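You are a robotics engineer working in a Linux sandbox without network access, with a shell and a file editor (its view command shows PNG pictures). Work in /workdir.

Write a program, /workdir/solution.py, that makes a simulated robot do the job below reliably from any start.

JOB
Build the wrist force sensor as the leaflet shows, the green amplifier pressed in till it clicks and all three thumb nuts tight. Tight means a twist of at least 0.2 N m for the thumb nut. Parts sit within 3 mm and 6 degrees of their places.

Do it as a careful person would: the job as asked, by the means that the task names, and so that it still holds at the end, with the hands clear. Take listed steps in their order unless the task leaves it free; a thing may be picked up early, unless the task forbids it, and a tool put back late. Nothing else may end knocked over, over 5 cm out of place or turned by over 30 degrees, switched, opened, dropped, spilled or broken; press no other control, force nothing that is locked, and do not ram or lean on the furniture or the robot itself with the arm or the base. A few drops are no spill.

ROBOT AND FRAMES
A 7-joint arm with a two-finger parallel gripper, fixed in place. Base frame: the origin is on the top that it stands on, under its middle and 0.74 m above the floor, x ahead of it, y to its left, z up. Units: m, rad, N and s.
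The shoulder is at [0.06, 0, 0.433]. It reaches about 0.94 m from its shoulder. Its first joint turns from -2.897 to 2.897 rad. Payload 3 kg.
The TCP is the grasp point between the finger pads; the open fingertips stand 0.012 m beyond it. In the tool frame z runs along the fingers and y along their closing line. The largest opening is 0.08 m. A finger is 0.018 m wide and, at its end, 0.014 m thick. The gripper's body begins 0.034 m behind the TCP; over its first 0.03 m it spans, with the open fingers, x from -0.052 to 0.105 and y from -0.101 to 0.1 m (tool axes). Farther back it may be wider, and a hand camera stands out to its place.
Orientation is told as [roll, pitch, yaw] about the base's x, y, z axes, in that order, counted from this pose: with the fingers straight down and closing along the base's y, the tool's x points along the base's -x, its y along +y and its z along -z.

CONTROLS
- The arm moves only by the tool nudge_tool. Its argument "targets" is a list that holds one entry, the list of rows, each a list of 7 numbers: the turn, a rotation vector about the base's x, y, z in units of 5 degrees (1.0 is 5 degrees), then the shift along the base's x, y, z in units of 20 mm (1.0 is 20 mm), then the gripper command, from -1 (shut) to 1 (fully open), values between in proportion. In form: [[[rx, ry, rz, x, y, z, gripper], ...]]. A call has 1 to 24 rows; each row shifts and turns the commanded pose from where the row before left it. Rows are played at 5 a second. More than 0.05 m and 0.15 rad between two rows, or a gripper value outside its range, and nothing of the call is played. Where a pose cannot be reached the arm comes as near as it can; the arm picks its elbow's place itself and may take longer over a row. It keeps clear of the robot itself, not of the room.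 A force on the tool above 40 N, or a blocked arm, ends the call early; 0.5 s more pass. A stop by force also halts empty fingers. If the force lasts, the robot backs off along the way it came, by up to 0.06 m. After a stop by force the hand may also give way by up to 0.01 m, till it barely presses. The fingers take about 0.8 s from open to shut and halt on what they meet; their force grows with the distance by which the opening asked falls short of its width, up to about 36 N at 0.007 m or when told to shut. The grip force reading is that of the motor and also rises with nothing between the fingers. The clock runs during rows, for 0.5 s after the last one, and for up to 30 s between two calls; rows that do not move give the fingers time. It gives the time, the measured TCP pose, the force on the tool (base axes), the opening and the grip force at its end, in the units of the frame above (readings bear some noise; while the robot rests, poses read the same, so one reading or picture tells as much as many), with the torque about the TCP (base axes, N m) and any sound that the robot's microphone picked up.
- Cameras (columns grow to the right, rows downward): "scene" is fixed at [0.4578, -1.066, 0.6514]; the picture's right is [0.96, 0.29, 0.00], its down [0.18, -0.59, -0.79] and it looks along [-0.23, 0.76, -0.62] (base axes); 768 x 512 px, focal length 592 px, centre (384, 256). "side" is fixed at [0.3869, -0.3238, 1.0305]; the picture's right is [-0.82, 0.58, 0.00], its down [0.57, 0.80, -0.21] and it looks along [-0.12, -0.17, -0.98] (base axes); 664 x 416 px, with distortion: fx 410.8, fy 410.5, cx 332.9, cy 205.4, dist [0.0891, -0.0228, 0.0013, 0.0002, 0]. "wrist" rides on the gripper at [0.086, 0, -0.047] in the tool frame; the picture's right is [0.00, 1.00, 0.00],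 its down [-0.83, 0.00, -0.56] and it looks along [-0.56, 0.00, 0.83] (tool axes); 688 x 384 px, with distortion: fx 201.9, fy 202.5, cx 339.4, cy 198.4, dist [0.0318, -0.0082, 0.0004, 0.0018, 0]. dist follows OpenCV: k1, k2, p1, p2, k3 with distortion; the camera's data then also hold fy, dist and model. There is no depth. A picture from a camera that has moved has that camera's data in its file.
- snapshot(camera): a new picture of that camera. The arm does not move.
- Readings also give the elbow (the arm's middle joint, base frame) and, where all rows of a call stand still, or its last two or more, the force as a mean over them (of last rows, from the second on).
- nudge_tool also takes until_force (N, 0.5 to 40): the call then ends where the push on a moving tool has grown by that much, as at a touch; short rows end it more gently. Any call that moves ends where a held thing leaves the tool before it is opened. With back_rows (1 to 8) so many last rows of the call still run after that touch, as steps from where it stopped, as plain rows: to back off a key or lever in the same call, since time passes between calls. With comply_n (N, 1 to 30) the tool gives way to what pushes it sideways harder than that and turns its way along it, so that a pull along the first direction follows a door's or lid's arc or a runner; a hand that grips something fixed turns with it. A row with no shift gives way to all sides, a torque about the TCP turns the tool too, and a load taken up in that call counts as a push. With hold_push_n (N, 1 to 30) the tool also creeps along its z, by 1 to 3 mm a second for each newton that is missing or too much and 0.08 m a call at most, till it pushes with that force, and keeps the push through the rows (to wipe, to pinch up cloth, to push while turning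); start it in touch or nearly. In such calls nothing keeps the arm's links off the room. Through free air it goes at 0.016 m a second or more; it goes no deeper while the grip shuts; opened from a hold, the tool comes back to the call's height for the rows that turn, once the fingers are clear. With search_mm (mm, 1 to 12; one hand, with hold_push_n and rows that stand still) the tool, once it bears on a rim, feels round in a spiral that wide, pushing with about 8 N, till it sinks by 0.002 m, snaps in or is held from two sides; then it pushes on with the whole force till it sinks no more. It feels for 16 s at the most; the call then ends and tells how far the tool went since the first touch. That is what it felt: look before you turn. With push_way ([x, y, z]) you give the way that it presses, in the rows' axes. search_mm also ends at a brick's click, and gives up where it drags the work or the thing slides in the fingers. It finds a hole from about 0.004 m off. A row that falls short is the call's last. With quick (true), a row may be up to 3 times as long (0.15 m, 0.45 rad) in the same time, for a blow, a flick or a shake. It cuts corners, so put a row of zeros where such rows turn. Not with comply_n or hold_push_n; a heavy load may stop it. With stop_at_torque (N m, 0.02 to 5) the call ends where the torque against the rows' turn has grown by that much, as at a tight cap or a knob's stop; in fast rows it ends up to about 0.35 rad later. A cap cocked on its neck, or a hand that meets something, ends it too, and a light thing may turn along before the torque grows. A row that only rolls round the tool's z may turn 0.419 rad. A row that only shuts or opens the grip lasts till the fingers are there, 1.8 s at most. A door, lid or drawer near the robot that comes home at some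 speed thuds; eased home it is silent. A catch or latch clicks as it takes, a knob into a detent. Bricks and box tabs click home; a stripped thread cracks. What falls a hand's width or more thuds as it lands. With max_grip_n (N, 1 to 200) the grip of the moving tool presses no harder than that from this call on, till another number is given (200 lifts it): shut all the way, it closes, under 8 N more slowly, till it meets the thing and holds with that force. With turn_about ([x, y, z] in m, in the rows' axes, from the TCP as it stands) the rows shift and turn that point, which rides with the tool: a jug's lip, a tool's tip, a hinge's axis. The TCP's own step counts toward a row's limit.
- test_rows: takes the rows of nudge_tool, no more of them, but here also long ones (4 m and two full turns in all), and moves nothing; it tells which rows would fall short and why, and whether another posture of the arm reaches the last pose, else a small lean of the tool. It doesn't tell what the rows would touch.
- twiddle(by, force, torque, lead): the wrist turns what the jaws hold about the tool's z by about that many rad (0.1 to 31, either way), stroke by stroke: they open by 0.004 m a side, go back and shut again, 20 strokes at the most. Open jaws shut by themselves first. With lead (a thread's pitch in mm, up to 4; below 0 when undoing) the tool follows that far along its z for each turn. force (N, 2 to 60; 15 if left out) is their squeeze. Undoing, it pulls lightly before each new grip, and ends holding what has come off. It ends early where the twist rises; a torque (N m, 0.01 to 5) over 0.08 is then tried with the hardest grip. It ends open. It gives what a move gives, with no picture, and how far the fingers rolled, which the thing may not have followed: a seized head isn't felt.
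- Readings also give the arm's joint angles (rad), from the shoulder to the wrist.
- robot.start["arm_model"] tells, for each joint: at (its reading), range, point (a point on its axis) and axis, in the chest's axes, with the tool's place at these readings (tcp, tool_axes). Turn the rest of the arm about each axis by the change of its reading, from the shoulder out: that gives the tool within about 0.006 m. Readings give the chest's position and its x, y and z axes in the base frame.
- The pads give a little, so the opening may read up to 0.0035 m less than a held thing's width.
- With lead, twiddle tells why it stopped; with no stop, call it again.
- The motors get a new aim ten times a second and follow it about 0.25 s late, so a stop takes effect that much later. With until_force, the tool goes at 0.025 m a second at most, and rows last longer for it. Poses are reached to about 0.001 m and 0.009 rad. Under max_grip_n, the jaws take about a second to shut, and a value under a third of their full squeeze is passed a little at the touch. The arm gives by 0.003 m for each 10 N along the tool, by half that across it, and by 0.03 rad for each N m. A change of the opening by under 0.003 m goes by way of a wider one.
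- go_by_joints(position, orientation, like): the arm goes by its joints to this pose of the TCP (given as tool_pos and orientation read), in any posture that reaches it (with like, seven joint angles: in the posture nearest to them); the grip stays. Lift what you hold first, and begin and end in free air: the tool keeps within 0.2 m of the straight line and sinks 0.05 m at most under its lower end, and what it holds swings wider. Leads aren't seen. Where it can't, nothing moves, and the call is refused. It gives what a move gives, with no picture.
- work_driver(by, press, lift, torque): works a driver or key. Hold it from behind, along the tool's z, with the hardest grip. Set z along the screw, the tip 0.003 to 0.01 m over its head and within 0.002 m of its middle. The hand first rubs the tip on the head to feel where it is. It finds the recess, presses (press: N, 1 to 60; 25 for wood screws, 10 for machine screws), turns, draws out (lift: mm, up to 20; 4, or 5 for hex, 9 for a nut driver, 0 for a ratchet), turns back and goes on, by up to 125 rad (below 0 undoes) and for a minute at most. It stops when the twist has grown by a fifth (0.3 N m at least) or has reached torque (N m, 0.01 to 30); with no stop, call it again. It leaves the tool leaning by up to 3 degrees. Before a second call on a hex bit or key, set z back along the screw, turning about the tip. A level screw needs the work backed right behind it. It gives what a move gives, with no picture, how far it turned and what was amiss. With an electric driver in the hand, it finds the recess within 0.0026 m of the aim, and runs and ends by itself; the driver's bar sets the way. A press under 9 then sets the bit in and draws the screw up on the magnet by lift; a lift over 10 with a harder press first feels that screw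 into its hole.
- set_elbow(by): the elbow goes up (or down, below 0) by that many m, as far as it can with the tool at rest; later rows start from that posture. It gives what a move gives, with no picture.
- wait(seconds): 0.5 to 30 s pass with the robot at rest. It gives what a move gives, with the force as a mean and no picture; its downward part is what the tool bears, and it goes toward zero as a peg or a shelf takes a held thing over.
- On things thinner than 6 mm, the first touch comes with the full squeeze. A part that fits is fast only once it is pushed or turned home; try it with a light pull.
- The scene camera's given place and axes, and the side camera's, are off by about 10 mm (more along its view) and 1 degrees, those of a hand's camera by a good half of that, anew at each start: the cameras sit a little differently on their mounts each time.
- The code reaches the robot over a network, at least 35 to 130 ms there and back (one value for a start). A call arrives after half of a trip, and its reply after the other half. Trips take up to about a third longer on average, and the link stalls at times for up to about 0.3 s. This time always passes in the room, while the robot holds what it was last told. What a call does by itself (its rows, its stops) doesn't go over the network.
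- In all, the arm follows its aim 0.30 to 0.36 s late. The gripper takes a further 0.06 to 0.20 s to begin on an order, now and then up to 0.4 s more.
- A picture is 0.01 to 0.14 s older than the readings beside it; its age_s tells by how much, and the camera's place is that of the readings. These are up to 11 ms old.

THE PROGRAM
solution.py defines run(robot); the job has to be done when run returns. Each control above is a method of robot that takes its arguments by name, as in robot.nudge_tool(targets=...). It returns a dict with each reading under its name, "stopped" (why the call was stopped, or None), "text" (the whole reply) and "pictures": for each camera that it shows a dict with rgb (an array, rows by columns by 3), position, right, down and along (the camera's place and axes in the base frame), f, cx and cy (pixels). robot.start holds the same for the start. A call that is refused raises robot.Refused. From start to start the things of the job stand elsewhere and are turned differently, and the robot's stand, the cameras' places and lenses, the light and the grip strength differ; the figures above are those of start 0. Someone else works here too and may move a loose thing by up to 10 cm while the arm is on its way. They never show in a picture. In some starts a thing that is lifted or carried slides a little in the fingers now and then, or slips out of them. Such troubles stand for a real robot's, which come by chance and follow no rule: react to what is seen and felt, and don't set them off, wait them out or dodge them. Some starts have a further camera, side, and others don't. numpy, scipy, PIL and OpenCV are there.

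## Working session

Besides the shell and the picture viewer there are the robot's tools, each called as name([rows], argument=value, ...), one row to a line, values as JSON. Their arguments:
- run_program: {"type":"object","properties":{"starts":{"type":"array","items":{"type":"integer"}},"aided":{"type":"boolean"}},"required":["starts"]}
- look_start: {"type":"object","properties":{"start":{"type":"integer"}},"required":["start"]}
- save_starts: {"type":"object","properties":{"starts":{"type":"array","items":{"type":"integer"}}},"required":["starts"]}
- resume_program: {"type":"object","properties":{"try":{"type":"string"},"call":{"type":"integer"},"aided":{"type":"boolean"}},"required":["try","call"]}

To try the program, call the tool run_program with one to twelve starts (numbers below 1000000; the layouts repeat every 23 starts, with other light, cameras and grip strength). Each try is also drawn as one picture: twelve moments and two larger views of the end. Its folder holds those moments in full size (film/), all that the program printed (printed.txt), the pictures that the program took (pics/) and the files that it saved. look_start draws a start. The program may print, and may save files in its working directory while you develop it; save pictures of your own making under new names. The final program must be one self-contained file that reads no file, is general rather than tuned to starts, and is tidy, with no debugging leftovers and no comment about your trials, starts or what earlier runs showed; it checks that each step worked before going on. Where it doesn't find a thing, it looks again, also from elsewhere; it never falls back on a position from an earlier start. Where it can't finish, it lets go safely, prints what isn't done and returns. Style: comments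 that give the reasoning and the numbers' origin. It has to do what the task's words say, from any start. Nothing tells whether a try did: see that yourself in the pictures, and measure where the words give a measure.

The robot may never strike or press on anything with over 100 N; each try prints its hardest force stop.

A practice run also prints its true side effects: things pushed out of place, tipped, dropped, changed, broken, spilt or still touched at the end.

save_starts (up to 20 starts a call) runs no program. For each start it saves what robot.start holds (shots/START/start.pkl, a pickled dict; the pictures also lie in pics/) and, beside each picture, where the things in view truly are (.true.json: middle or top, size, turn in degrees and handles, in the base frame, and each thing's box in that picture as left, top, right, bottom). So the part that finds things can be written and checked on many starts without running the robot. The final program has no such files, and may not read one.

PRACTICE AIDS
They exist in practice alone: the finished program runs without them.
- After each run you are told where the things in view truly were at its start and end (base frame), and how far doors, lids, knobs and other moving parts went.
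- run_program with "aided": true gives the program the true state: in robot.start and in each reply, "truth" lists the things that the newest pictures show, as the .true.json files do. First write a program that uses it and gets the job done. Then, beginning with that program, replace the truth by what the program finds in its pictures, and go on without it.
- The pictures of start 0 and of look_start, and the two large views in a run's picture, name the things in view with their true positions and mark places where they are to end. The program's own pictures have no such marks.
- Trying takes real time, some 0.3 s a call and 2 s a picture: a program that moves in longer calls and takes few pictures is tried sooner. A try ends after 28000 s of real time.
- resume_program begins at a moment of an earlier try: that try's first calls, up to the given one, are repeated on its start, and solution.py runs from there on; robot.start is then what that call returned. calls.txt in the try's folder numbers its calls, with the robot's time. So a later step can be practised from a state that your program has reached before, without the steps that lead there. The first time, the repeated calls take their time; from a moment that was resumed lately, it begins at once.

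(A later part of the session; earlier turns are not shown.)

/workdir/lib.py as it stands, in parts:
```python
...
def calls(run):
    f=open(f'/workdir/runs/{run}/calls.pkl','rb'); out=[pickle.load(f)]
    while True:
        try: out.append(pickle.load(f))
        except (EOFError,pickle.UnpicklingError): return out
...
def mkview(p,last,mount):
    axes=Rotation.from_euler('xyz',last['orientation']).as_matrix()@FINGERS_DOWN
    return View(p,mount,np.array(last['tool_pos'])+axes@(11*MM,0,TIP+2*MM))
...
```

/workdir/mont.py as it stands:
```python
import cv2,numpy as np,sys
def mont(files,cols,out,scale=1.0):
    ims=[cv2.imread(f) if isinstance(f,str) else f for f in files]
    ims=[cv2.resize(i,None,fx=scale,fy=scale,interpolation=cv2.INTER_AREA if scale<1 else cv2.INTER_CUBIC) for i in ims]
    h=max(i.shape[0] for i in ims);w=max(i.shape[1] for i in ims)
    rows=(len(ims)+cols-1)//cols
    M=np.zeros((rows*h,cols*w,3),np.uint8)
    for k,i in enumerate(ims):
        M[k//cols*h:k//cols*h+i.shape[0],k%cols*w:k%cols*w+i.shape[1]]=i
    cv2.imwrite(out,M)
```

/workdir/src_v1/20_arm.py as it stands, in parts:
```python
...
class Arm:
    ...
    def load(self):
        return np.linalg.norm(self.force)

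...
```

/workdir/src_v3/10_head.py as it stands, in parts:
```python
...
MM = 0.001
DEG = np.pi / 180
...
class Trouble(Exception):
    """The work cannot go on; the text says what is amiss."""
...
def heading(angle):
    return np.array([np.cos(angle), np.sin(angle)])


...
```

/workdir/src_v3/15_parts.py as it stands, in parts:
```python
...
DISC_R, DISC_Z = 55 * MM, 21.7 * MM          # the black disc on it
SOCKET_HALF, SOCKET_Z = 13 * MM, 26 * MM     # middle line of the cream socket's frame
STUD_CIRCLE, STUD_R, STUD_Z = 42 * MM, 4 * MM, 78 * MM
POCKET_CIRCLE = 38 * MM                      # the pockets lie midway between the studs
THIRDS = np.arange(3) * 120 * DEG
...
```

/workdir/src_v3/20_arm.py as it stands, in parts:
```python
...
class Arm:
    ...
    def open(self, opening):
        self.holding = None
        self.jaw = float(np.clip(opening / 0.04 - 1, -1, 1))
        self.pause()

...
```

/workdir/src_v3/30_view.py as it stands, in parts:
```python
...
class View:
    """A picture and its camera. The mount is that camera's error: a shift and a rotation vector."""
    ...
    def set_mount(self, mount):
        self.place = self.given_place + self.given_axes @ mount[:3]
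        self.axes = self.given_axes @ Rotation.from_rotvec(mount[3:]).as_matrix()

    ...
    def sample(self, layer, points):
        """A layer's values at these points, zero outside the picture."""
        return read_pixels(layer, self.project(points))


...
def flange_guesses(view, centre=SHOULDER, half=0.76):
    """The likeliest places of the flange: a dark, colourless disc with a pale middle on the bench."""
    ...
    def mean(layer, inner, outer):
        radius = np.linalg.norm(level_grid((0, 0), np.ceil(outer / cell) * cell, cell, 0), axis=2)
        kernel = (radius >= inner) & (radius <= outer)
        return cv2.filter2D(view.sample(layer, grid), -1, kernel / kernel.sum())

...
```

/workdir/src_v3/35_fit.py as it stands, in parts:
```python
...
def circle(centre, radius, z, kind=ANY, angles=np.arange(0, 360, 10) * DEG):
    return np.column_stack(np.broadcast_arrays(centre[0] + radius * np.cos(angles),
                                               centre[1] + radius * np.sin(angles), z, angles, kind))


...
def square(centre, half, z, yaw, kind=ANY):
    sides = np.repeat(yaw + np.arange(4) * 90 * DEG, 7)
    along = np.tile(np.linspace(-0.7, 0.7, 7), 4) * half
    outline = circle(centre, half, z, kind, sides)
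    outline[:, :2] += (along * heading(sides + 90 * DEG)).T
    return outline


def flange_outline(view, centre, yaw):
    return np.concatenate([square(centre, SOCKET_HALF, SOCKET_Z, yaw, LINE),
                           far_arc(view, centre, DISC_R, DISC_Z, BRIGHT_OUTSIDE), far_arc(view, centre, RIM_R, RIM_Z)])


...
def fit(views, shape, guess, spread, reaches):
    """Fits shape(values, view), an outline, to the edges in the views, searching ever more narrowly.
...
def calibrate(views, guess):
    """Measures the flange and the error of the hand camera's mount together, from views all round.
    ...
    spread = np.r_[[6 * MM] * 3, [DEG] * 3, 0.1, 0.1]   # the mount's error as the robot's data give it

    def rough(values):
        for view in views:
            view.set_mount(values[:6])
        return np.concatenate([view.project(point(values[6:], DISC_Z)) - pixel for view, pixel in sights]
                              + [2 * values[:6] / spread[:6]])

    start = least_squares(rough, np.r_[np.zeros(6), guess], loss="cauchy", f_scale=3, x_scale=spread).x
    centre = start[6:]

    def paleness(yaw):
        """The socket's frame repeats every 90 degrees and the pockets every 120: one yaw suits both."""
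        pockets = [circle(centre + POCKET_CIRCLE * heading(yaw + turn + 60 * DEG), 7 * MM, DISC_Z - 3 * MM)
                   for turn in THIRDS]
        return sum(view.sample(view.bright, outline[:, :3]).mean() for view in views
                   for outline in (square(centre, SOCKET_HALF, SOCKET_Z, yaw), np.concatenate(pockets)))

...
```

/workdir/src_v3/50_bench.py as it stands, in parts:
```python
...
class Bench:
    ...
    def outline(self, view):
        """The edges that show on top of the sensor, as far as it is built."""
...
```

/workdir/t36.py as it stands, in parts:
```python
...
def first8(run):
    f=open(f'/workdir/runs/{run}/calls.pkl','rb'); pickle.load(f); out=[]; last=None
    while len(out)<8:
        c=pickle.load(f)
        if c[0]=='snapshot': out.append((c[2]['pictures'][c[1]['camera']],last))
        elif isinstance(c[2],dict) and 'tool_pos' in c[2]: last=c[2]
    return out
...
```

```bash
cd /workdir && cat src/70_build.py
```

```text
# ---------------------------------------------------------------- the work

SURVEY_Z = 0.31                # TCP heights for a wide view, over the leaflet,
CLOSE_Z = HOVER_Z + 10 * MM    # and for a close one, over the studs
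TOUCH = 5                      # N; a guarded move ends at this push, well above the 0.5 N of noise
LIGHT, FIRM = 15, 200          # N of grip: enough for the small parts, and all there is
TIGHT = 0.2                    # N m, as the task asks; the wrist reads it to about 0.03
STROKE = 4.0                   # rad; the last joint has 5.7
ATTEMPTS = 8


def hand_yaws(seat, held):
    """The hand's yaws that suit a part's seat and leave the fingers room between the studs."""
    if seat.kind is RING:   # the inner finger goes down between a stud and a cell
        return seat.yaw + np.add.outer(THIRDS, (-28 * DEG, 28 * DEG)).ravel() + np.copysign(90 * DEG, held.middle[1])
    if seat.kind is PLATE:
        return seat.yaw + THIRDS - held.moved(np.zeros(3), FINGERS_DOWN).yaw
    if seat.kind is NUT:    # any will do, but these leave the last joint a long first stroke
        return polar(seat.xy)[1] + np.array([2.2, 1.6])
    return seat.yaw + np.array([0, np.pi])


def sits(part, seat):
    """Whether a located part is in its seat. One that is caught on the way in is 4 mm too high at least."""
    return part.tilt < 20 * DEG and apart(part.xy, seat.xy) < 3 * MM and part.middle[2] < seat.middle[2] + 2.5 * MM


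class Builder:
    def __init__(self, robot):
        self.robot = robot
        self.arm = Arm(robot)
        self.mount = np.zeros(6)
        self.bench = None
        self.held = None   # the part in the fingers, in the tool's frame

    # ------------------------------------------------------------ getting about and looking

    def travel(self, p, axes, joints):
        """Goes high enough that the fingertips, or a held part, 33 mm under the TCP, pass over all on the way."""
        ceiling = self.bench.ceiling(self.arm.aim, p) if self.bench else 0
        z = max(TRAVEL_Z, ceiling + (0.045 if self.held else 0.02))
        return joints is not None and self.arm.travel(p, axes, joints, z)

    def look(self):
        """A picture from the hand. It may be older than the pose given with it, so the arm rests first."""
        arm = self.arm
        arm.call("wait", seconds=0.5)
        picture = self.robot.snapshot(camera="wrist")["pictures"]["wrist"]
        return View(picture, self.mount, arm.at + arm.axes @ (11 * MM, 0, TIP + 2 * MM))

    def look_round(self, xy, z):
        """Four views, a quarter turn apart, each from a little to one side. Those near a wall are left out."""
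        views = []
        xy = SHOULDER + min(polar(xy)[0], 0.7) * heading(polar(xy)[1])   # the upright hand reaches 0.8 m
        turns = np.array([-90, 0, 90, 180]) * DEG
        asides = [0.08] * 4 if z == SURVEY_Z else [0.04, -0.04] * 2
        for turn, aside in zip(turns if self.arm.joints[6] > -0.8 else turns[::-1], asides):
            yaw = polar(xy)[1] + turn
            place, axes = gate(point(xy + aside * heading(yaw + 90 * DEG), z)), attitude(yaw)
            if self.bench:
                hand = hand_points(0.08) @ axes.T + place
                if self.bench.clutter_at(hand).max() > 0.12:
                    continue
                place[2] += max(0, self.bench.lift_needed(hand, 10 * MM))
            if self.travel(place, axes, self.arm.kinematics.posture([place], axes)):
                views.append(self.look())
        return views

    def flange_places(self):
        """Where the flange may be: by the fixed cameras, or else by the hand's, from where the arm began."""
        def likeliest(views):
            guesses = sorted((guess for view in views for guess in flange_guesses(view)), key=lambda guess: -guess[0])
            return [xy for score, xy in guesses if score > 1][:2]   # of 1.4 at best; other dark things get less

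        yield from likeliest(View(picture) for name, picture in self.robot.start["pictures"].items() if name != "wrist")
        yield from likeliest(self.look_round(self.arm.kinematics.tcp[:2], SURVEY_Z))

    def survey(self):
        """Measures the flange and the hand's camera, lists the parts, and maps what else stands about."""
        self.arm.rise(SURVEY_Z)
        for guess in self.flange_places():
            self.arm.kinematics.open_side = polar(guess)[1]
            try:
                views = self.look_round(guess, SURVEY_Z)
                centre = calibrate(views, guess)[0]
                views += self.look_round(centre, CLOSE_Z)
                centre, yaw, self.mount = calibrate(views, centre)
            except Trouble:
                continue
            self.bench = Bench(centre, yaw)
            for view in views:
                self.bench.notice(view)
            for view in views:   # glare on the bench may pass for metal in one view
                self.bench.forget_gone(view)
            self.bench.map_clutter(views)
            P('RES flange', np.round(centre * 1000, 2), np.degrees(yaw), np.round(self.mount * 1000, 1))  #DEV
            P('RES parts', len(self.bench.parts), [(p.kind.name[-4:], np.round(p.xy * 1000).tolist()) for p in self.bench.parts])  #DEV
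            return
        raise Trouble("the flange is not to be found")

    def seek(self, kind, near=None):
        """Tries to list one more part of this kind, however it lies: close by first, then all over the kit."""
        bench = self.bench
        reach, angle = polar(bench.centre)
        places = [] if near is None else [(near, True), (near, False)]
        places += [(SHOULDER + reach * heading(angle + aside / reach), False) for aside in (0, 0.18, -0.18)]
        for xy, close in places:
            part = None
            for last in (False, False, True):
                aloft = kind in LARGE or apart(xy, bench.centre) < 0.1   # it may lie on top of the studs
                views = self.look_round(xy, CLOSE_Z + 0.04 * aloft if close else SURVEY_Z)
                for view in views:
                    bench.forget_gone(view)
                if len(views) > 1:   # else there is no room to look closer, and the last sight has to do
                    part = locate(views, kind, xy, 0.2 if close else 0.33, bench)
                if part is None:
                    break
                if last or close and apart(part.xy, xy) < 0.05:
                    bench.parts.append(part)
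                    truth_of(self, part)  #DEV
                    return
                xy, close = part.xy, True

    def look_at_sensor(self):
        """A view down on the sensor, from 45 mm past it so that the fingers are out of the way."""
        arm = self.arm
        arm.move(point(self.bench.centre + 0.045 * heading(yaw_and_lean(arm.aim_axes)[0]), arm.aim[2]))
        return self.look()

    def follow_flange(self):
        """The flange stands loose, so it is measured anew, from all sides, whenever its place is in doubt."""
        bench = self.bench
        views = self.look_round(bench.centre, TRAVEL_Z)
        if len(views) > 1:
            bench.centre, bench.yaw = bench.better_place(views) or (bench.centre, bench.yaw)

    # ------------------------------------------------------------ taking, carrying and putting down

    def choose(self, kind, yaw):
        """The next part of this kind and its grasp. One that has fallen comes first, as it may be in the way."""
        bench = self.bench
        if not any(part.kind is kind for part in bench.parts):
            self.seek(kind)
        if not any(part.kind is kind for part in bench.parts):
            raise Trouble(f"the {kind.name} is not to be found")
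        for part in sorted(bench.parts, key=lambda part: (part.stands, apart(part.xy, bench.centre))):
            grasp = plan_grasp(bench, self.arm, part, yaw) if part.kind is kind else None
            if grasp:
                return part, grasp
        raise Trouble(f"the hand cannot get at the {kind.name}")

    def approach(self, part, grasp):
        """Comes over the part and measures it. Gives the part and its grasp, or None if that has failed."""
        arm, bench, kind = self.arm, self.bench, part.kind
        for _ in range(3):
            P('RES plan', kind.name, np.round(part.middle * 1000, 1), round(part.tilt / DEG), np.degrees([grasp.yaw, grasp.lean]).round(), round(grasp.opening, 4), round(grasp.cost, 2), grasp.joints.round(1))  #DEV
            arm.open(grasp.opening)
            if not self.travel(grasp.hover, grasp.axes, grasp.joints):
                bench.failed.append(grasp)
                return None
            if not part.stands:   # it has just been located, from all sides
                return part, grasp
            view = self.look()
            bench.notice(view)
            listed = [other for other in bench.parts if other.kind is kind and apart(other.xy, part.xy) < 0.02]
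            bench.parts = [other for other in bench.parts if other not in listed]
            seen = measure(view, listed[0]) if listed else None
            if seen is None:
                if bench.short_of(kind):
                    self.seek(kind, part.xy)
                return None
            bench.parts.append(seen)
            part, last, grasp = seen, grasp, plan_grasp(bench, arm, seen, grasp.yaw)
            if grasp is None:
                return None
            if np.linalg.norm(grasp.hover - last.hover) < 15 * MM and abs(wrap(grasp.yaw - last.yaw)) < 50 * DEG:
                return part, grasp
        return None

    def take(self, part, grasp):
        """Goes down round the part and grips it. Tells whether the fingers have met something of its width."""
        arm, kind = self.arm, part.kind
        self.bench.parts.remove(part)
        arm.open(grasp.opening)
        if arm.move(grasp.hover, grasp.axes) and arm.move(grasp.tcp, step=0.005, until_force=TOUCH):
            arm.grip(FIRM if kind in LARGE else LIGHT)
            P('RES grip', kind.name, round(arm.width * 1000, 1), round(grasp.width * 1000, 1), arm.reading['finger_force'])  #DEV
            if abs(arm.width + 0.7 * MM - grasp.width) < 2.8 * MM:   # the pads give a little
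                arm.holding = arm.width
                held = part.moved(-arm.axes.T @ arm.at, arm.axes.T)
                middle = held.middle * (1, 0, 1)   # the fingers have drawn it between them
                middle[1] = np.copysign(RING_WALL, held.middle[1]) if kind is RING else 0
                self.held = Part(kind, middle, held.axes)
                return True
            arm.open(grasp.opening)
        self.bench.failed.append(grasp)
        arm.move(grasp.hover, grasp.axes)
        self.seek(kind, part.xy)
        return False

    def let_go(self):
        arm = self.arm
        self.held = None
        arm.open(arm.width + 7 * MM)
        arm.move(point(arm.aim, max(arm.aim[2] + 0.03, TRAVEL_Z)), step=0.015)

    def lift(self):
        """Draws the held part clear along the fingers, the way they came, and brings the arm into its plain posture."""
        arm, kinematics, kind = self.arm, self.arm.kinematics, self.held.kind
        back = arm.aim_axes[:, 2] / arm.aim_axes[2, 2] * (RING.height + margin_for(kind))
        # The plate weighs 2 N, and a pull of 6 N at a stud would begin to tip the sensor.
        if not arm.shift(back, step=0.005, until_force=TOUCH * (1 + (kind in LARGE))) and arm.force[2] < -2:
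            raise Dropped   # it is held fast, and is not to be forced
        plain = kinematics.unrolled(arm.joints) if rolled(arm.joints) else None
        if plain is not None:
            poses = [kinematics.forward(joints)[:2] for joints in np.linspace(arm.joints, plain, 12)]
            points = np.array([p + load_points(arm, self.held) @ axes.T for p, axes in poses])
            arm.rise(min(TRAVEL_Z, arm.aim[2] + self.bench.lift_needed(points, margin_for(kind) + 6 * MM).max()))
        arm.unroll()

    def carry(self, goals):
        """Takes the held part to above the first of these poses that it can: by a low way, or else a high one."""
        arm = self.arm
        for tcp, axes in goals:
            way = low_way(self.bench, arm, self.held, tcp, axes)
            P('RES way', way and (len(way), [round(p[2] * 1000) for p, _ in way]))  #DEV
            if way:
                if arm.move(*way[0], step=0.015) and arm.follow(way, step=0.026):
                    return tcp, axes
                break
        for tcp, axes in goals:
            above = point(tcp, TRAVEL_Z)
            P('RES high way')  #DEV
            if self.travel(above, axes, arm.kinematics.posture((above, tcp), axes)):
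                return tcp, axes
        raise Trouble(f"the arm finds no way with the {self.held.kind.name}")

    def put_down(self):
        """Sets the held part down on a free spot, as nearly upright as the hand can lean. Gives it as it is put."""
        arm = self.arm
        self.lift()
        places = islice(resting_places(self.bench, arm, self.held), 6)
        tcp, axes = self.carry([(place.tcp, place.axes) for place in places])
        P('RES put down', np.round(tcp * 1000), np.degrees(yaw_and_lean(axes)).round())  #DEV
        arm.move(tcp - 4 * MM * UP, step=0.004, until_force=TOUCH)
        part = self.held.moved(arm.at, arm.axes)
        self.let_go()
        return part

    # ------------------------------------------------------------ fitting

    def insert(self, seat):
        """Carries the held part to its seat and sets it in. Tells whether it has gone in."""
        arm, kind = self.arm, seat.kind

        def goals():
            yaws = sorted(hand_yaws(seat, self.held), key=lambda yaw: abs(wrap(yaw - yaw_and_lean(arm.aim_axes)[0])))
            return [(seat.middle - attitude(yaw) @ self.held.middle, attitude(yaw)) for yaw in yaws]

        self.lift()
        tcp, axes = self.carry(goals())
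        if kind is PLATE:   # held by its round boss, it may have turned in the fingers
            self.held = plate_in_hand(self.look(), self.held, arm.at, arm.axes)
            tcp, axes = goals()[0]
            arm.move(point(tcp, arm.aim[2]), axes)
        entry = tcp + (kind.entry - kind.seat + 5 * MM) * UP
        if arm.move(entry, step=0.005, until_force=TOUCH):
            arm.settle(entry)
            arm.move(point(arm.aim, tcp[2] - 3 * MM), step=0.002, until_force=TOUCH)
        P('RES down', kind.name, np.round((arm.at - tcp) * 1000, 2), arm.force, arm.snapped)  #DEV
        if not arm.snapped if kind is AMPLIFIER else arm.at[2] > tcp[2] + 1.4 * MM:
            arm.grip(FIRM)
            arm.pause(hold_push_n=20 if kind is AMPLIFIER else 10, search_mm=4)
            P('RES search', kind.name, np.round((arm.at - tcp) * 1000, 2), arm.force, arm.snapped)  #DEV
        if kind is AMPLIFIER:
            return arm.snapped
        # A part may have slid down the fingers by over 3 mm; one that is caught on a rim is 6 mm short.
        return -3 * MM < arm.at[2] - tcp[2] < 4.5 * MM and (kind is not NUT or self.start_thread())

    def stroke(self):
        """Turns the nut as far as the last joint lets it. Gives that angle, or None if the nut has come to a stop."""
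        arm = self.arm
        angle = np.clip(arm.kinematics.high[6] - 0.6 - arm.joints[6], 0.1, STROKE)
        return angle if arm.roll(angle, 0.4, stop_at_torque=0.08) else None

    def start_thread(self):
        """Gives the nut its first turn. Tells whether the thread has caught it, which a light pull shows."""
        arm = self.arm
        arm.grip(LIGHT)
        self.stroke()
        start = arm.aim
        arm.move(point(start, arm.at[2] + 1.5 * MM), step=0.001, still=3)
        caught = arm.force[2] < -1.2
        P('RES pull', arm.force)  #DEV
        arm.move(start)
        return caught

    def grip_nut(self, force):
        self.arm.grip(force)
        if self.arm.width < NUT.width - 4 * MM:
            raise Dropped

    def regrip(self, p, force):
        """Opens, turns the hand back, and takes the nut again with the TCP at p."""
        arm = self.arm
        arm.open(NUT.width + 5 * MM)
        arm.roll(arm.kinematics.low[6] + 0.9 - arm.joints[6], 0.4)
        arm.move(p, attitude(yaw_and_lean(arm.aim_axes)[0]))
        self.grip_nut(force)

    def run_down(self):
        """Runs the held nut down its stud, stroke by stroke. Tells whether it has come to a stop."""
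        arm = self.arm
        axis, z = arm.at[:2], arm.at[2]
        lowest = NUT_HOME + NUT.height / 2 + self.held.middle[2]
        for _ in range(20):   # it is 6.5 turns from the stud's tip to the bush
            self.regrip(point(axis, max(z, lowest)), LIGHT)
            angle = self.stroke()
            if angle is None:
                return True
            z -= angle / (2 * np.pi) * PITCH * MM
            axis = (axis + arm.at[:2]) / 2   # while they grip, the fingers are drawn to the nut's axis
        return False

    def is_home(self, seat):
        """Feels the nut's top with the shut fingers. If it is down, so is everything under it."""
        arm = self.arm
        top = point(seat.xy, NUT_HOME + NUT.height + TIP)
        arm.open(0)
        arm.move(top + 10 * MM * UP, step=0.005, until_force=TOUCH)
        arm.move(top - 3 * MM * UP, step=0.002, until_force=TOUCH)
        height = arm.at[2] - top[2]
        P('RES nut top', round(height * 1000, 2), arm.force)  #DEV
        arm.rise(TRAVEL_Z)
        return abs(height) < 2 * MM

    def attempt(self, kind, number):
        """One go at a step. Tells whether the part is in the sensor; if not, it is on the list again."""
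        arm, bench, seat = self.arm, self.bench, self.bench.seat(kind, number)
        seated = [part for part in bench.parts if part.kind is kind and sits(part, seat)]
        if seated and kind is not NUT and (kind is not AMPLIFIER or arm.snapped):
            bench.parts.remove(seated[0])
            bench.fitted.append((kind, number))
            return True
        found = self.approach(*self.choose(kind, hand_yaws(seat, None)[0] if kind is NUT else seat.yaw))
        if not found or not self.take(*found):
            return False
        part, grasp = found
        if not part.stands and not (kind is NUT and seated):   # it has to be stood up first
            self.seek(kind, self.put_down().xy)
            return False
        if part.stands and grasp.lean != 0:   # it has to be taken again, where the hand can be upright
            part = self.put_down()
            bench.parts.append(standing(kind, part.xy, part.yaw))
            return False
        if part.stands and not self.insert(seat):
            part = self.put_down()
            self.follow_flange()
            self.seek(kind, part.xy)
            return False
        snug = kind is NUT and self.run_down()
        self.let_go()
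        snug = snug and self.is_home(seat)
        view = self.look_at_sensor()
        P('RES shows', seat.kind.name, round(Evidence([view], seat.kind, []).likeness(seat), 2))  #DEV
        if not (snug if kind is NUT else Evidence([view], kind, []).likeness(seat) > 0):
            self.seek(kind, seat.xy)
            return False
        bench.fitted.append((kind, number))
        if bench.better_place([view]):
            self.follow_flange()
        return True

    def install(self, kind, number):
        for _ in range(ATTEMPTS):
            try:
                if self.attempt(kind, number):
                    P('RES fitted', kind.name, number, self.arm.reading['time'])  #DEV
                    return
            except Dropped:
                P('RES DROPPED', kind.name, np.round(self.arm.at * 1000), self.arm.reading['time'])  #DEV
                self.let_go()
                self.seek(kind, self.arm.at[:2])
        raise Trouble(f"the {kind.name} would not go in")

    # ------------------------------------------------------------ tightening

    def twist(self, torque):
        """Turns the gripped nut slowly, by two of its twelve flats. Tells whether it has resisted with this torque."""
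        arm = self.arm
        if arm.joints[6] > arm.kinematics.high[6] - 1.7:
            self.regrip(arm.at, FIRM)
        # The stop counts from the torque at the start, and a grip that is not square on the flats has one.
        arm.roll(1.1, 0.05, stop_at_torque=max(torque - arm.reading["torque"][2], 0.05))
        P('RES twist', torque, bool(arm.reading["stopped"]), arm.reading["torque"][2], np.degrees(arm.reading["orientation"][2]).round(), nut_yaws(self))  #DEV
        return "torque" in (arm.reading["stopped"] or "") or arm.reading["torque"][2] > torque

    def tighten(self, number):
        """Tightens a nut that is on its stud. Tells whether it has withstood the twist asked from the first.

        Then it is turned on for a margin. A weak grip slips before that, having driven the nut as far as it can.
        """
        arm, seat = self.arm, self.bench.seat(NUT, number)
        tcp, axes = point(seat.xy, NUT_HOME + NUT.grip + TIP), attitude(hand_yaws(seat, None)[0])
        above, twists = point(tcp, TRAVEL_Z), None
        arm.open(NUT.width + 10 * MM)
        if (self.travel(above, axes, arm.kinematics.posture((above, tcp), axes))
                and arm.move(tcp, step=0.005, until_force=TOUCH)):
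            with suppress(Dropped):
                self.grip_nut(FIRM)
                twists = next((count for count in range(12) if self.twist(TIGHT + 0.03)), None)
                if not self.twist(TIGHT + 0.15):
                    self.twist(TIGHT + 0.15)
        self.let_go()
        if twists is None or self.bench.better_place([self.look_at_sensor()]):
            self.follow_flange()
        P('RES tightened', number, twists, arm.reading['time'], nut_yaws(self))  #DEV
        return twists == 0

    def tighten_all(self):
        """Goes round the nuts, twice at least, till all are found tight: each shifts the plate under the others."""
        for lap in range(5):
            if all([self.tighten(number) for number in range(3)]) and lap > 0:
                return
        raise Trouble("the thumb nuts have not shown the twist asked")

    def leave(self):
        """Puts down whatever is still held, and takes the hand clear."""
        arm = self.arm
        with suppress(Trouble, Dropped):
            if self.held:
                self.put_down()
        with suppress(Dropped):
            if arm.holding:   # there is no better place for it than right here
                arm.move(point(arm.aim, 0), step=0.005, until_force=TOUCH)
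        if self.held:
            self.let_go()
        arm.withdraw(0.2)


def run(robot):
    robot = _Rec(robot)  #DEV
    builder = Builder(robot)
    builder = dev_builder(robot)  #DEV
    try:
        builder.survey()
        for step in STEPS[len(builder.bench.fitted):]:  #DEV
            builder.install(*step)  #DEV
        for step in STEPS * 0:
            builder.install(*step)
        builder.tighten_all()
    except Trouble as trouble:
        left = STEPS[len(builder.bench.fitted) if builder.bench else 0:]
        print(f"Not done, as {trouble}:", *(f"{kind.name} {number + 1}," for kind, number in left), "tightening.")
    builder.leave()
    twist_check(builder)  #DEV
```

```bash
cd /workdir && cat dev.py t36.py brief.py lib.py
```

```text
# ---- DEV
import pickle as _pk, time as _time
_T0 = _time.time()
_OUT = open('out.txt', 'w')
def P(*x): print(*x, file=_OUT, flush=True)
_STD = ('time','tool_pos','orientation','ft_force','torque','gripper_width','finger_force','joint angles','elbow','chest position','chest axes',"joints allow a turn about the tool's z of",'stops so far','mean force')
class _Rec:
    def __init__(s, robot): s._r = robot; s.start = robot.start; s.Refused = robot.Refused; s.log = []; s.f = open('calls.pkl', 'wb'); _pk.dump(robot.start, s.f); s.n = 0
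    def __getattr__(s, name):
        fn = getattr(s._r, name)
        def call(**kw):
            s.n += 1
            try: r = fn(**kw)
            except s.Refused as e:
                P(' #%d' % s.n, name, 'REFUSED', e); _pk.dump((name, kw, e.args), s.f); raise
            _pk.dump((name, kw, r), s.f); s.f.flush()
            if name == 'snapshot': s.last_snap = r
            if r.get('time', 0) > CAPTIME: raise RuntimeError('dev time cap')
            if 'tool_pos' in r:
                ex = [l for l in r['text'].split('\n') if l.split(':')[0] not in _STD and 'changed by as much' not in l]
                P(' #%d' % s.n, name[:5], r['time'], '(%d)' % (_time.time() - _T0), np.round(np.array(r['tool_pos']) * 1000, 1).tolist(), np.round(np.degrees(r['orientation']), 1).tolist(), 'F', r.get('mean force', r['ft_force']), 'w', round(r['gripper_width'] * 1000, 1), 'q', np.round(r['joint angles'], 1).tolist(), 'STOP' if r['stopped'] else '', *ex)
            elif name != 'snapshot': P(' #%d' % s.n, name, r['text'])
            else: P(' #%d' % s.n, 'snap', kw['camera'])
            return r
        return call

NAMES={'amplifier module':AMPLIFIER,'load cell':CELL,'load cap':CAP,'housing ring':RING,'tool plate':PLATE,'preload bush':BUSH,'thumb nut':NUT}
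def things(r):
    T=r.get('truth') or []
    return T['things'] if isinstance(T,dict) else T
def truth_of(B, part):
    c=[t for t in things(B.robot.last_snap) if NAMES.get(t['name']) is part.kind]
    if c:
        t=min(c,key=lambda t:np.linalg.norm(np.array(t['centre'])-part.middle)); P('RES truth',t['centre'],'tilt',t['tilt'],'yaw',t['yaw'],'found',np.round(part.middle,4),round(part.tilt/DEG))
def nut_yaws(B):
    T=things(B.arm.reading); out=[]
    for n in range(3):
        c=[t['yaw'] for t in T if t['name']=='thumb nut' and apart(t['centre'],B.bench.seat(NUT,n).xy)<0.015]
        out.append(c[0] if c else None)
    return out,[(t['centre'][:2],t['yaw']) for t in T if t['name']=='sensor flange']
def twist_check(B):
    if (NUT,2) not in B.bench.fitted or not TWISTCHECK: return
    a=B.arm
    for n in range(3):
        seat=B.bench.seat(NUT,n); ax=attitude(polar(seat.xy)[1]+1); tcp=point(seat.xy,NUT_HOME+NUT.grip+TIP); up=point(tcp,TRAVEL_Z)
        a.open(0.034); B.travel(up,ax,a.kinematics.posture((up,tcp),ax)); a.move(tcp,step=0.005,until_force=TOUCH); a.grip(FIRM); out=[]
        for _ in range(12):
            a.roll(0.02,0.02); out.append(a.reading['torque'][2])
            if abs(a.reading['torque'][2])>0.36: break
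        P('RES static twist',n,out); a.open(0.034); a.rise(TRAVEL_Z)
TWISTCHECK=False
CAPTIME=2600
from lib import *
import os
P=lambda *a:None
def first8(run):
    f=open(f'/workdir/runs/{run}/calls.pkl','rb'); pickle.load(f); out=[]; last=None
    while len(out)<8:
        c=pickle.load(f)
        if c[0]=='snapshot': out.append((c[2]['pictures'][c[1]['camera']],last))
        elif isinstance(c[2],dict) and 'tool_pos' in c[2]: last=c[2]
    return out
def feats(views,centre,yaw):
    pockets=np.concatenate([circle(centre+POCKET_CIRCLE*heading(yaw+t+60*DEG),7*MM,DISC_Z-3*MM) for t in THIRDS])
    old=np.mean([v.sample(v.bright,pockets[:,:3]).mean() for v in views])
    # median per pocket
    med=np.mean([np.median(v.sample(v.bright,circle(centre+POCKET_CIRCLE*heading(yaw+t+60*DEG),7*MM,DISC_Z-3*MM)[:,:3])) for v in views for t in THIRDS])
    def sh(values,view): return np.concatenate([far_arc(view,centre+POCKET_CIRCLE*heading(yaw+t+60*DEG),13.5*MM,DISC_Z) for t in THIRDS])
    tops=np.mean([v.sample(v.bright,circle(centre+STUD_CIRCLE*heading(yaw+t),2*MM,STUD_Z)[:,:3]).mean() for v in views for t in THIRDS])
    shaft=np.mean([v.sample(v.green,np.array([point(centre+STUD_CIRCLE*heading(yaw+t),z) for z in np.linspace(0.04,0.078,10)])).clip(-0.1,0).mean() for v in views for t in THIRDS])
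    return old,med,tops,shaft
if __name__=='__main__':
  for run in sorted(os.listdir('runs')):
    if run[:3] not in('016','017','018','020','025'): continue
    try: S=first8(run)
    except Exception as e: continue
    i=int(run.split('start')[1])%23
    g=np.array(FLT[i] if i!=22 else (0.185,-0.395))
    views=[mkview(p,l,np.zeros(6)) for p,l in S]
    try: c,yaw,m=calibrate(views,g)
    except Trouble: print(run,'fail'); continue
    F=np.array([feats(views,c,yaw+k*90*DEG) for k in range(4)])
    print(run,round(yaw/DEG),*[(F[:,j]-F[:,j].max()).round(2).tolist() for j in range(3)],(F[:,3]*10).round(2).tolist())
import sys,re
for r in sys.argv[1:]:
    out=[]; 
    for l in open(f'/workdir/runs/{r}/out.txt'):
        if l.startswith('RES fitted'): out.append(l.split()[-3][:4]+'@'+l.split()[-1].split('.')[0])
        elif l.startswith('RES DROPPED'): out.append('DROP')
        elif l.startswith('RES locate'): out.append('loc')
        elif l.startswith('RES put down'): out.append('put')
        elif l.startswith('RES search'): out.append('srch')
        elif l.startswith('RES high way'): out.append('HIGH')
        elif l.startswith('RES recentre') and l.split()[2]!='1': out.append('RECENTRE')
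        elif l.startswith('RES parts'): out.append('n='+l.split()[2])
        elif 'REFUSED' in l: out.append('REFUSED')
        elif 'out of reach' in l: out.append('OOR')
        elif 'STOP' in l and 'go_by' in l: out.append('JSTOP')
    print(r,' '.join(out))
import glob,pickle,json,time,sys
exec(''.join(open(f).read() for f in sorted(glob.glob('/workdir/src/*.py'))))
from mont import mont
P=print
def start(i): return pickle.load(open(f'/workdir/shots/{i}/start.pkl','rb'))
def calls(run):
    f=open(f'/workdir/runs/{run}/calls.pkl','rb'); out=[pickle.load(f)]
    while True:
        try: out.append(pickle.load(f))
        except (EOFError,pickle.UnpicklingError): return out
def bgr(v): return np.ascontiguousarray(v.rgb[:,:,::-1]).astype(np.uint8)
FLT={i:(0.235,-0.395) for i in range(23)}; FLT.update({2:(.395,.235),19:(.395,.235),18:(.345,.285),6:(.395,.185),4:(.355,-.285),9:(.355,-.285),21:(.355,-.285)})
def snaps(run):
    out=[]; last=None
    for c in calls(run)[1:]:
        if c[0]=='snapshot': out.append((c[2]['pictures'][c[1]['camera']],last,c[2].get('truth')))
        elif isinstance(c[2],dict) and 'tool_pos' in c[2]: last=c[2]
    return out
def mkview(p,last,mount):
    axes=Rotation.from_euler('xyz',last['orientation']).as_matrix()@FINGERS_DOWN
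    return View(p,mount,np.array(last['tool_pos'])+axes@(11*MM,0,TIP+2*MM))
def numbered(run):
    out={}; last=None
    for n,c in enumerate(calls(run)[1:],1):
        if c[0]=='snapshot': out[n]=(c[2]['pictures'][c[1]['camera']],last,c[2].get('truth'))
        elif isinstance(c[2],dict) and 'tool_pos' in c[2]: last=c[2]
    return out
def survey(run):
    views=[mkview(p,l,np.zeros(6)) for p,l,t in snaps(run)[:8]]
    c,yaw,m=calibrate(views,np.array(FLT[int(run.split('start')[1])%23]))
    b=Bench(c,yaw)
    for v in views: b.notice(v)
    b.map_clutter(views)
    return b,views,m
def crop(v,p,half=30,k=5,gain=1.6):
    u,w=v.project(np.array(p)).astype(int); im=cv2.copyMakeBorder(bgr(v),half*4,half*4,half*4,half*4,0)
    u,w=np.clip(u,-2*half,688+2*half),np.clip(w,-2*half,384+2*half)
    return cv2.resize(np.clip(im[w+3*half:w+5*half,u+3*half:u+5*half]*gain,0,255).astype(np.uint8),None,fx=k,fy=k,interpolation=cv2.INTER_CUBIC)
```

```bash
cd /workdir && cp -r src src_v4 && python - <<'E'
p='src/35_fit.py'; s=open(p).read()
old=s[s.index('    start = least_squares(rough'):]
new='''    def paleness(centre, yaw):
        """The socket's frame repeats every 90 degrees, the pockets and studs every 120: one yaw suits them all."""
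        pockets = [circle(centre + POCKET_CIRCLE * heading(yaw + turn + 60 * DEG), 7 * MM, DISC_Z - 3 * MM)
                   for turn in THIRDS]
        studs = [circle(centre + STUD_CIRCLE * heading(yaw + turn), STUD_R / 2, STUD_Z) for turn in THIRDS]
        outlines = square(centre, SOCKET_HALF, SOCKET_Z, yaw), np.concatenate(pockets), np.concatenate(studs)
        return sum(view.sample(view.bright, outline[:, :3]).mean() for view in views for outline in outlines)

    def shape(values, view):
        view.set_mount(values[:6])
        return flange_outline(view, values[6:8], values[8])

    start = least_squares(rough, np.r_[np.zeros(6), guess], loss="cauchy", f_scale=3, x_scale=spread).x
    yaw = max(np.arange(0, 360, 3) * DEG, key=lambda yaw: paleness(start[6:], yaw))
    values, share = fit(views, shape, np.r_[start, yaw], np.r_[spread, 1], (5, 3, 2, 2))
    if share < 0.5:
        raise Trouble("the flange is not to be seen")
    # The edges leave a quarter turn open. Only now are the views exact enough to settle that safely.
    centre = values[6:8]
    return centre, max(values[8] + np.arange(4) * 90 * DEG, key=lambda yaw: paleness(centre, yaw)), values[:6]
'''
s=s.replace(old,new); open(p,'w').write(s)
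E
cat > t37.py <<'E'
from t36 import *
import re
runs=[r for r in sorted(os.listdir('runs')) if r[:3] in sys.argv[1].split(',')]
for run in runs:
    try: S=first8(run); st=pickle.load(open(f'/workdir/runs/{run}/calls.pkl','rb'))
    except Exception as e: continue
    gs=sorted((g for n,p in st['pictures'].items() if n!='wrist' for g in flange_guesses(View(p))),key=lambda g:-g[0])
    views=[mkview(p,l,np.zeros(6)) for p,l in S]
    T=[t for t in (st.get('truth') or {'things':[]})['things'] if t['name']=='sensor flange'] if isinstance(st.get('truth'),dict) else [t for t in (st.get('truth') or []) if t['name']=='sensor flange']
    try:
        c=calibrate(views[:4],gs[0][1])[0]; c,yaw,m=calibrate(views,c)
    except Trouble: print(run,'fail'); continue
    live=[l for l in open(f'runs/{run}/out.txt') if l.startswith('RES flange')]
    print(run,np.round(c*1000,1),round(yaw/DEG%360,1),'truth',[(t['centre'][:2],(t['yaw']-90)%360) for t in T],'live',live and live[0].split(']')[1].split()[0][:6])
E
time python t37.py 016,017,018,020,025
```

```text
016_start10 fail
016_start12 fail
016_start3 fail
016_start4 fail
016_start5 fail
016_start8 fail
016_start9 fail
017_start0 [ 234.7 -394.7] 0.1 truth [([0.235, -0.395], 0.0)] live 0.1262
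017_start1 [ 235.9 -395.1] 0.1 truth [] live 0.0693
017_start13 [ 235.5 -394.5] 0.1 truth [] live 0.0533
017_start14 [ 234.8 -395. ] 360.0 truth [] live -0.026
017_start19 [395.1 234.9] 89.8 truth [] live 89.789
017_start3 [ 235.3 -394.4] 0.1 truth [] live 0.0579
017_start4 [ 354.5 -285.2] 270.1 truth [] live 270.13
017_start9 [ 355.3 -284.5] 269.9 truth [] live 269.85
018_start18 [344.6 284.9] 90.1 truth [([0.345, 0.285], 90.0)] live 90.053
018_start2 [395.8 235.1] 90.4 truth [([0.395, 0.235], 90.0)] live 90.423
018_start21 [ 354.7 -285.3] 270.3 truth [([0.355, -0.285], 270.0)] live 270.26
018_start22 [ 185.6 -394.4] 0.3 truth [] live 0.2506
020_start14 [ 234.8 -395. ] 0.3 truth [] live 0.2712
020_start16 [ 235.  -394.9] 359.9 truth [([0.235, -0.395], 0.0)] live -0.101
020_start18 [344.6 284.9] 90.0 truth [([0.345, 0.285], 90.0)] live 89.955
020_start19 [395.1 234.9] 90.0 truth [] live 90.007
020_start21 [ 354.7 -285.3] 270.3 truth [([0.355, -0.285], 270.0)] live 270.25
020_start22 [ 185.5 -394.5] 360.0 truth [] live -0.033
025_start46 [ 234.2 -394.9] 0.1 truth [([0.235, -0.395], 0.0)] live 0.0672
025_start47 [ 234.7 -395.1] 359.9 truth [] live -0.106
025_start49 [ 235.  -395.4] 0.1 truth [] live 0.0818
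025_start51 [ 235.1 -395. ] 0.4 truth [([0.235, -0.395], 0.0)] live 0.4303
025_start53 [ 235.7 -395.2] 359.9 truth [] live -0.070
025_start56 [ 235.6 -395.1] 0.1 truth [([0.235, -0.395], 0.0)] live 0.0981
025_start61 [ 234.2 -395. ] 0.1 truth [] live 0.1441
025_start66 [ 235.3 -394. ] 0.1 truth [] live 270.03
real	1m46.344s
user	1m45.499s
sys	0m1.681s
```

```bash
cd /workdir && python brief.py $(cd runs; ls -d 025_*) && for r in 46 47 49 51 53 56 61; do echo == $r; grep "RES tightened" runs/025_start$r/out.txt | cut -c1-150; done
```

```text
025_start46 n=15 ampl@86 cell@122 cell@167 REFUSED cell@215 cap@248 cap@286 cap@319 srch ring@375 plat@410 bush@449 bush@484 bush@528 nut@683 put nut@867 nut@1012
025_start47 n=15 ampl@81 cell@111 cell@147 cell@186 cap@216 cap@255 DROP loc REFUSED cap@385 ring@419 plat@454 bush@485 REFUSED bush@531 REFUSED bush@583 nut@742 put nut@929 REFUSED nut@1067
025_start49 n=15 ampl@81 cell@115 REFUSED cell@167 srch cell@207 cap@250 srch cap@309 REFUSED REFUSED JSTOP DROP loc REFUSED REFUSED REFUSED cap@436 ring@473 plat@508 srch bush@550 srch bush@587 put bush@660 nut@818 nut@964 DROP loc loc HIGH nut@1202
025_start51 n=15 ampl@85 srch cell@128 cell@173 REFUSED cell@228 cap@260 loc loc cap@384 cap@420 ring@456 plat@492 bush@529 DROP loc loc bush@647 bush@698 nut@849 nut@1008 REFUSED nut@1158
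025_start53 n=15 ampl@79 loc loc cell@196 cell@240 srch cell@290 cap@324 cap@358 REFUSED cap@403 ring@442 plat@476 srch bush@521 put bush@588 bush@634 nut@786 nut@928 nut@1070
025_start56 n=14 ampl@83 cell@115 cell@152 put cell@219 srch cap@261 cap@301 cap@343 ring@376 plat@416 RECENTRE bush@469 REFUSED bush@518 REFUSED srch bush@576 nut@729 nut@881 REFUSED nut@1054
025_start61 n=15 loc ampl@125 cell@157 cell@193 cell@229 cap@258 loc loc REFUSED cap@432 REFUSED cap@489 ring@523 plat@558 bush@598 srch bush@656 bush@701 nut@857 nut@1008 REFUSED nut@1168
025_start66 n=15 srch put RECENTRE loc srch put RECENTRE loc srch put RECENTRE loc srch put RECENTRE loc srch put RECENTRE loc srch HIGH put RECENTRE loc srch HIGH put RECENTRE loc srch put RECENTRE loc
== 46
RES tightened 0 0 1036.8 ([-75.0, -51.0, -138.0], [([0.235, -0.394], 90.0)])
RES tightened 1 1 1074.5 ([-74.0, 155.0, -138.0], [([0.235, -0.394], 90.0)])
RES tightened 2 1 1110.8 ([-74.0, 158.0, 96.0], [([0.235, -0.394], 90.0)])
RES tightened 0 0 1134.9 ([-74.0, 158.0, 96.0], [([0.235, -0.394], 90.0)])
RES tightened 1 0 1160.0 ([-74.0, 146.0, 97.0], [([0.235, -0.394], 90.0)])
RES tightened 2 0 1183.2 ([-74.0, 147.0, 90.0], [([0.234, -0.394], 90.0)])
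== 47
RES tightened 0 0 1092.7 ([-76.0, -90.0, -54.0], [([0.235, -0.395], 90.0)])
RES tightened 1 1 1122.1 ([-75.0, 158.0, -54.0], [([0.235, -0.395], 90.0)])
RES tightened 2 1 1155.5 ([-75.0, 160.0, -167.0], [([0.235, -0.395], 90.0)])
RES tightened 0 0 1178.7 ([-75.0, 160.0, -166.0], [([0.235, -0.395], 90.0)])
RES tightened 1 0 1208.3 ([-75.0, 107.0, -166.0], [([0.235, -0.395], 90.0)])
RES tightened 2 0 1232.0 ([-75.0, 107.0, 169.0], [([0.235, -0.395], 90.0)])
== 49
RES tightened 0 0 1225.2 ([-57.0, 77.0, 62.0], [([0.235, -0.395], 90.0)])
RES tightened 1 0 1245.6 ([-57.0, 39.0, 62.0], [([0.235, -0.395], 90.0)])
RES tightened 2 0 1272.2 ([-57.0, 40.0, -27.0], [([0.235, -0.395], 90.0)])
RES tightened 0 0 1295.0 ([-58.0, 40.0, -27.0], [([0.235, -0.395], 90.0)])
RES tightened 1 0 1315.9 ([-58.0, 2.0, -27.0], [([0.235, -0.395], 90.0)])
RES tightened 2 0 1336.4 ([-58.0, 2.0, -54.0], [([0.235, -0.395], 90.0)])
== 51
RES tightened 0 1 1192.2 ([29.0, -148.0, -157.0], [([0.235, -0.395], 90.0)])
RES tightened 1 2 1234.0 ([35.0, 65.0, -157.0], [([0.235, -0.395], 90.0)])
RES tightened 2 2 1283.9 ([35.0, 68.0, 79.0], [([0.235, -0.395], 90.0)])
RES tightened 0 0 1312.8 ([35.0, 68.0, 79.0], [([0.235, -0.395], 90.0)])
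RES tightened 1 0 1345.1 ([35.0, 52.0, 79.0], [([0.235, -0.395], 90.0)])
RES tightened 2 0 1373.5 ([35.0, 53.0, 71.0], [([0.235, -0.395], 90.0)])
== 53
RES tightened 0 0 1089.2 ([-125.0, -45.0, 24.0], [([0.235, -0.395], 90.0)])
RES tightened 1 0 1108.1 ([-124.0, -89.0, 24.0], [([0.235, -0.395], 90.0)])
RES tightened 2 1 1136.6 ([-124.0, -88.0, -79.0], [([0.235, -0.395], 90.0)])
RES tightened 0 0 1152.9 ([-124.0, -88.0, -79.0], [([0.235, -0.395], 90.0)])
RES tightened 1 0 1174.4 ([-125.0, -124.0, -79.0], [([0.235, -0.395], 90.0)])
RES tightened 2 0 1193.4 ([-125.0, -124.0, -107.0], [([0.235, -0.395], 90.0)])
== 56
RES tightened 0 0 1078.6 ([89.0, 111.0, -34.0], [([0.235, -0.395], 90.0)])
RES tightened 1 0 1094.1 ([89.0, 110.0, -34.0], [([0.235, -0.395], 90.0)])
RES tightened 2 0 1122.4 ([89.0, 110.0, -82.0], [([0.235, -0.395], 90.0)])
RES tightened 0 0 1141.4 ([89.0, 110.0, -82.0], [([0.235, -0.395], 90.0)])
RES tightened 1 0 1156.5 ([89.0, 102.0, -82.0], [([0.235, -0.395], 90.0)])
RES tightened 2 0 1179.0 ([89.0, 102.0, -88.0], [([0.235, -0.395], 90.0)])
== 61
RES tightened 0 0 1193.6 ([153.0, -2.0, -3.0], [([0.235, -0.395], 90.0)])
RES tightened 1 0 1217.5 ([153.0, -4.0, -3.0], [([0.235, -0.395], 90.0)])
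RES tightened 2 0 1242.4 ([154.0, -3.0, -50.0], [([0.235, -0.395], 90.0)])
RES tightened 0 0 1265.6 ([153.0, -4.0, -50.0], [([0.235, -0.395], 90.0)])
RES tightened 1 0 1287.2 ([154.0, -12.0, -50.0], [([0.235, -0.395], 90.0)])
RES tightened 2 0 1309.7 ([153.0, -11.0, -56.0], [([0.235, -0.395], 90.0)])
```

```bash
cd /workdir && grep -m12 "snap\|RES" runs/016_start10/out.txt | cut -c1-140; for r in 47 49 53; do echo == $r; grep "RES twist\|RES tightened" runs/025_start$r/out.txt | sed 's/, \[(\[.*//' | cut -c5-100; done
```

```text
 #6 snap wrist
 #10 snap wrist
RES gripped6 load cap t 15.2 rel [-0.8 -0.7 26.7] tilt 0 yaw -163 w 0.1 ff 25.8 at [0.055, -0.309, 0.006] [0.0, 0.012]
 #17 snap wrist
RES carried6 load cap t 25.1 rel [ 0.2 -0.8 44.6] tilt 0 yaw -163 w 0.1 ff 26.3 at [0.055, -0.309, 0.006] [0.0, 0.012]
 #23 snap wrist
RES gripped200 load cap t 31.4 rel [-1.5  0.3  8.8] tilt 0 yaw -163 w 16.6 ff 34.0 at [0.055, -0.308, 0.006] [0.0, 0.012]
 #30 snap wrist
RES carried200 load cap t 41.8 rel [-1.8  0.3  9.3] tilt 0 yaw -163 w 16.6 ff 34.3 at [0.057, -0.307, 0.041] [0.035, 0.047]
 #41 snap wrist
RES carried6 load cap t 58.6 rel [-0.9  0.3  9.3] tilt 0 yaw -163 w 17.1 ff 8.4 at [0.057, -0.309, 0.041] [0.035, 0.047]
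RES DROP 200 load cap 9.5 [  54. -308.   50.] [  55. -309.   15.] 
== 47
twist 0.23 True -0.23 64.0 ([-71.0, -90.0, -54.0]
twist 0.35 False 0.12 1.0 ([-76.0, -90.0, -54.0]
twist 0.35 True -0.09 -3.0 ([-76.0, -90.0, -54.0]
tightened 0 0 1092.7 ([-76.0, -90.0, -54.0]
twist 0.23 False 0.1 -3.0 ([-76.0, -153.0, -54.0]
twist 0.23 False 0.26 -66.0 ([-75.0, 159.0, -54.0]
twist 0.35 True -0.05 -68.0 ([-75.0, 157.0, -54.0]
tightened 1 1 1122.1 ([-75.0, 158.0, -54.0]
twist 0.23 False 0.05 -7.0 ([-75.0, 160.0, -114.0]
twist 0.23 True -0.14 -36.0 ([-75.0, 160.0, -142.0]
twist 0.35 False 0.32 -98.0 ([-75.0, 160.0, -168.0]
twist 0.35 True -0.14 -99.0 ([-75.0, 160.0, -168.0]
tightened 2 1 1155.5 ([-75.0, 160.0, -167.0]
twist 0.23 True -0.29 61.0 ([-75.0, 160.0, -167.0]
twist 0.35 False 0.28 -1.0 ([-75.0, 160.0, -166.0]
twist 0.35 True -0.16 -2.0 ([-75.0, 160.0, -166.0]
tightened 0 0 1178.7 ([-75.0, 160.0, -166.0]
twist 0.23 True -0.1 11.0 ([-75.0, 116.0, -166.0]
twist 0.35 False 0.08 -51.0 ([-75.0, 106.0, -166.0]
twist 0.35 True -0.19 -61.0 ([-75.0, 106.0, -166.0]
tightened 1 0 1208.3 ([-75.0, 107.0, -166.0]
twist 0.23 True -0.05 35.0 ([-75.0, 107.0, 173.0]
twist 0.35 True -0.06 2.0 ([-75.0, 107.0, 169.0]
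tightened 2 0 1232.0 ([-75.0, 107.0, 169.0]
== 49
twist 0.23 True -0.39 62.0 ([-56.0, 77.0, 62.0]
twist 0.35 False 0.37 1.0 ([-57.0, 77.0, 62.0]
tightened 0 0 1225.2 ([-57.0, 77.0, 62.0]
twist 0.23 True -0.23 58.0 ([-57.0, 75.0, 62.0]
twist 0.35 True -0.19 21.0 ([-57.0, 38.0, 62.0]
tightened 1 0 1245.6 ([-57.0, 39.0, 62.0]
twist 0.23 True -0.2 1.0 ([-57.0, 40.0, 14.0]
twist 0.35 True -0.25 -43.0 ([-57.0, 40.0, -27.0]
tightened 2 0 1272.2 ([-57.0, 40.0, -27.0]
twist 0.23 True -0.37 63.0 ([-57.0, 40.0, -27.0]
twist 0.35 False 0.36 3.0 ([-58.0, 40.0, -27.0]
tightened 0 0 1295.0 ([-58.0, 40.0, -27.0]
twist 0.23 True -0.21 52.0 ([-58.0, 36.0, -27.0]
twist 0.35 True -0.21 15.0 ([-58.0, 2.0, -27.0]
tightened 1 0 1315.9 ([-58.0, 2.0, -27.0]
twist 0.23 True -0.27 48.0 ([-58.0, 2.0, -27.0]
twist 0.35 True -0.06 18.0 ([-58.0, 2.0, -54.0]
tightened 2 0 1336.4 ([-58.0, 2.0, -54.0]
== 53
twist 0.23 True -0.12 64.0 ([-124.0, -45.0, 24.0]
twist 0.35 True -0.09 38.0 ([-125.0, -45.0, 24.0]
tightened 0 0 1089.2 ([-125.0, -45.0, 24.0]
twist 0.23 True -0.09 56.0 ([-124.0, -48.0, 24.0]
twist 0.35 True -0.24 14.0 ([-124.0, -89.0, 24.0]
tightened 1 0 1108.1 ([-124.0, -89.0, 24.0]
twist 0.23 False 0.06 -7.0 ([-124.0, -89.0, -38.0]
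twist 0.23 True -0.12 -21.0 ([-124.0, -88.0, -51.0]
twist 0.35 True -0.15 -67.0 ([-124.0, -88.0, -79.0]
tightened 2 1 1136.6 ([-124.0, -88.0, -79.0]
twist 0.23 True 0.07 65.0 ([-124.0, -88.0, -79.0]
twist 0.35 True -0.07 65.0 ([-124.0, -88.0, -79.0]
tightened 0 0 1152.9 ([-124.0, -88.0, -79.0]
twist 0.23 True -0.13 32.0 ([-124.0, -103.0, -79.0]
twist 0.35 True -0.08 8.0 ([-125.0, -124.0, -79.0]
tightened 1 0 1174.4 ([-125.0, -124.0, -79.0]
twist 0.23 True -0.2 48.0 ([-125.0, -124.0, -86.0]
twist 0.35 True -0.05 23.0 ([-125.0, -124.0, -107.0]
tightened 2 0 1193.4 ([-125.0, -124.0, -107.0]
```

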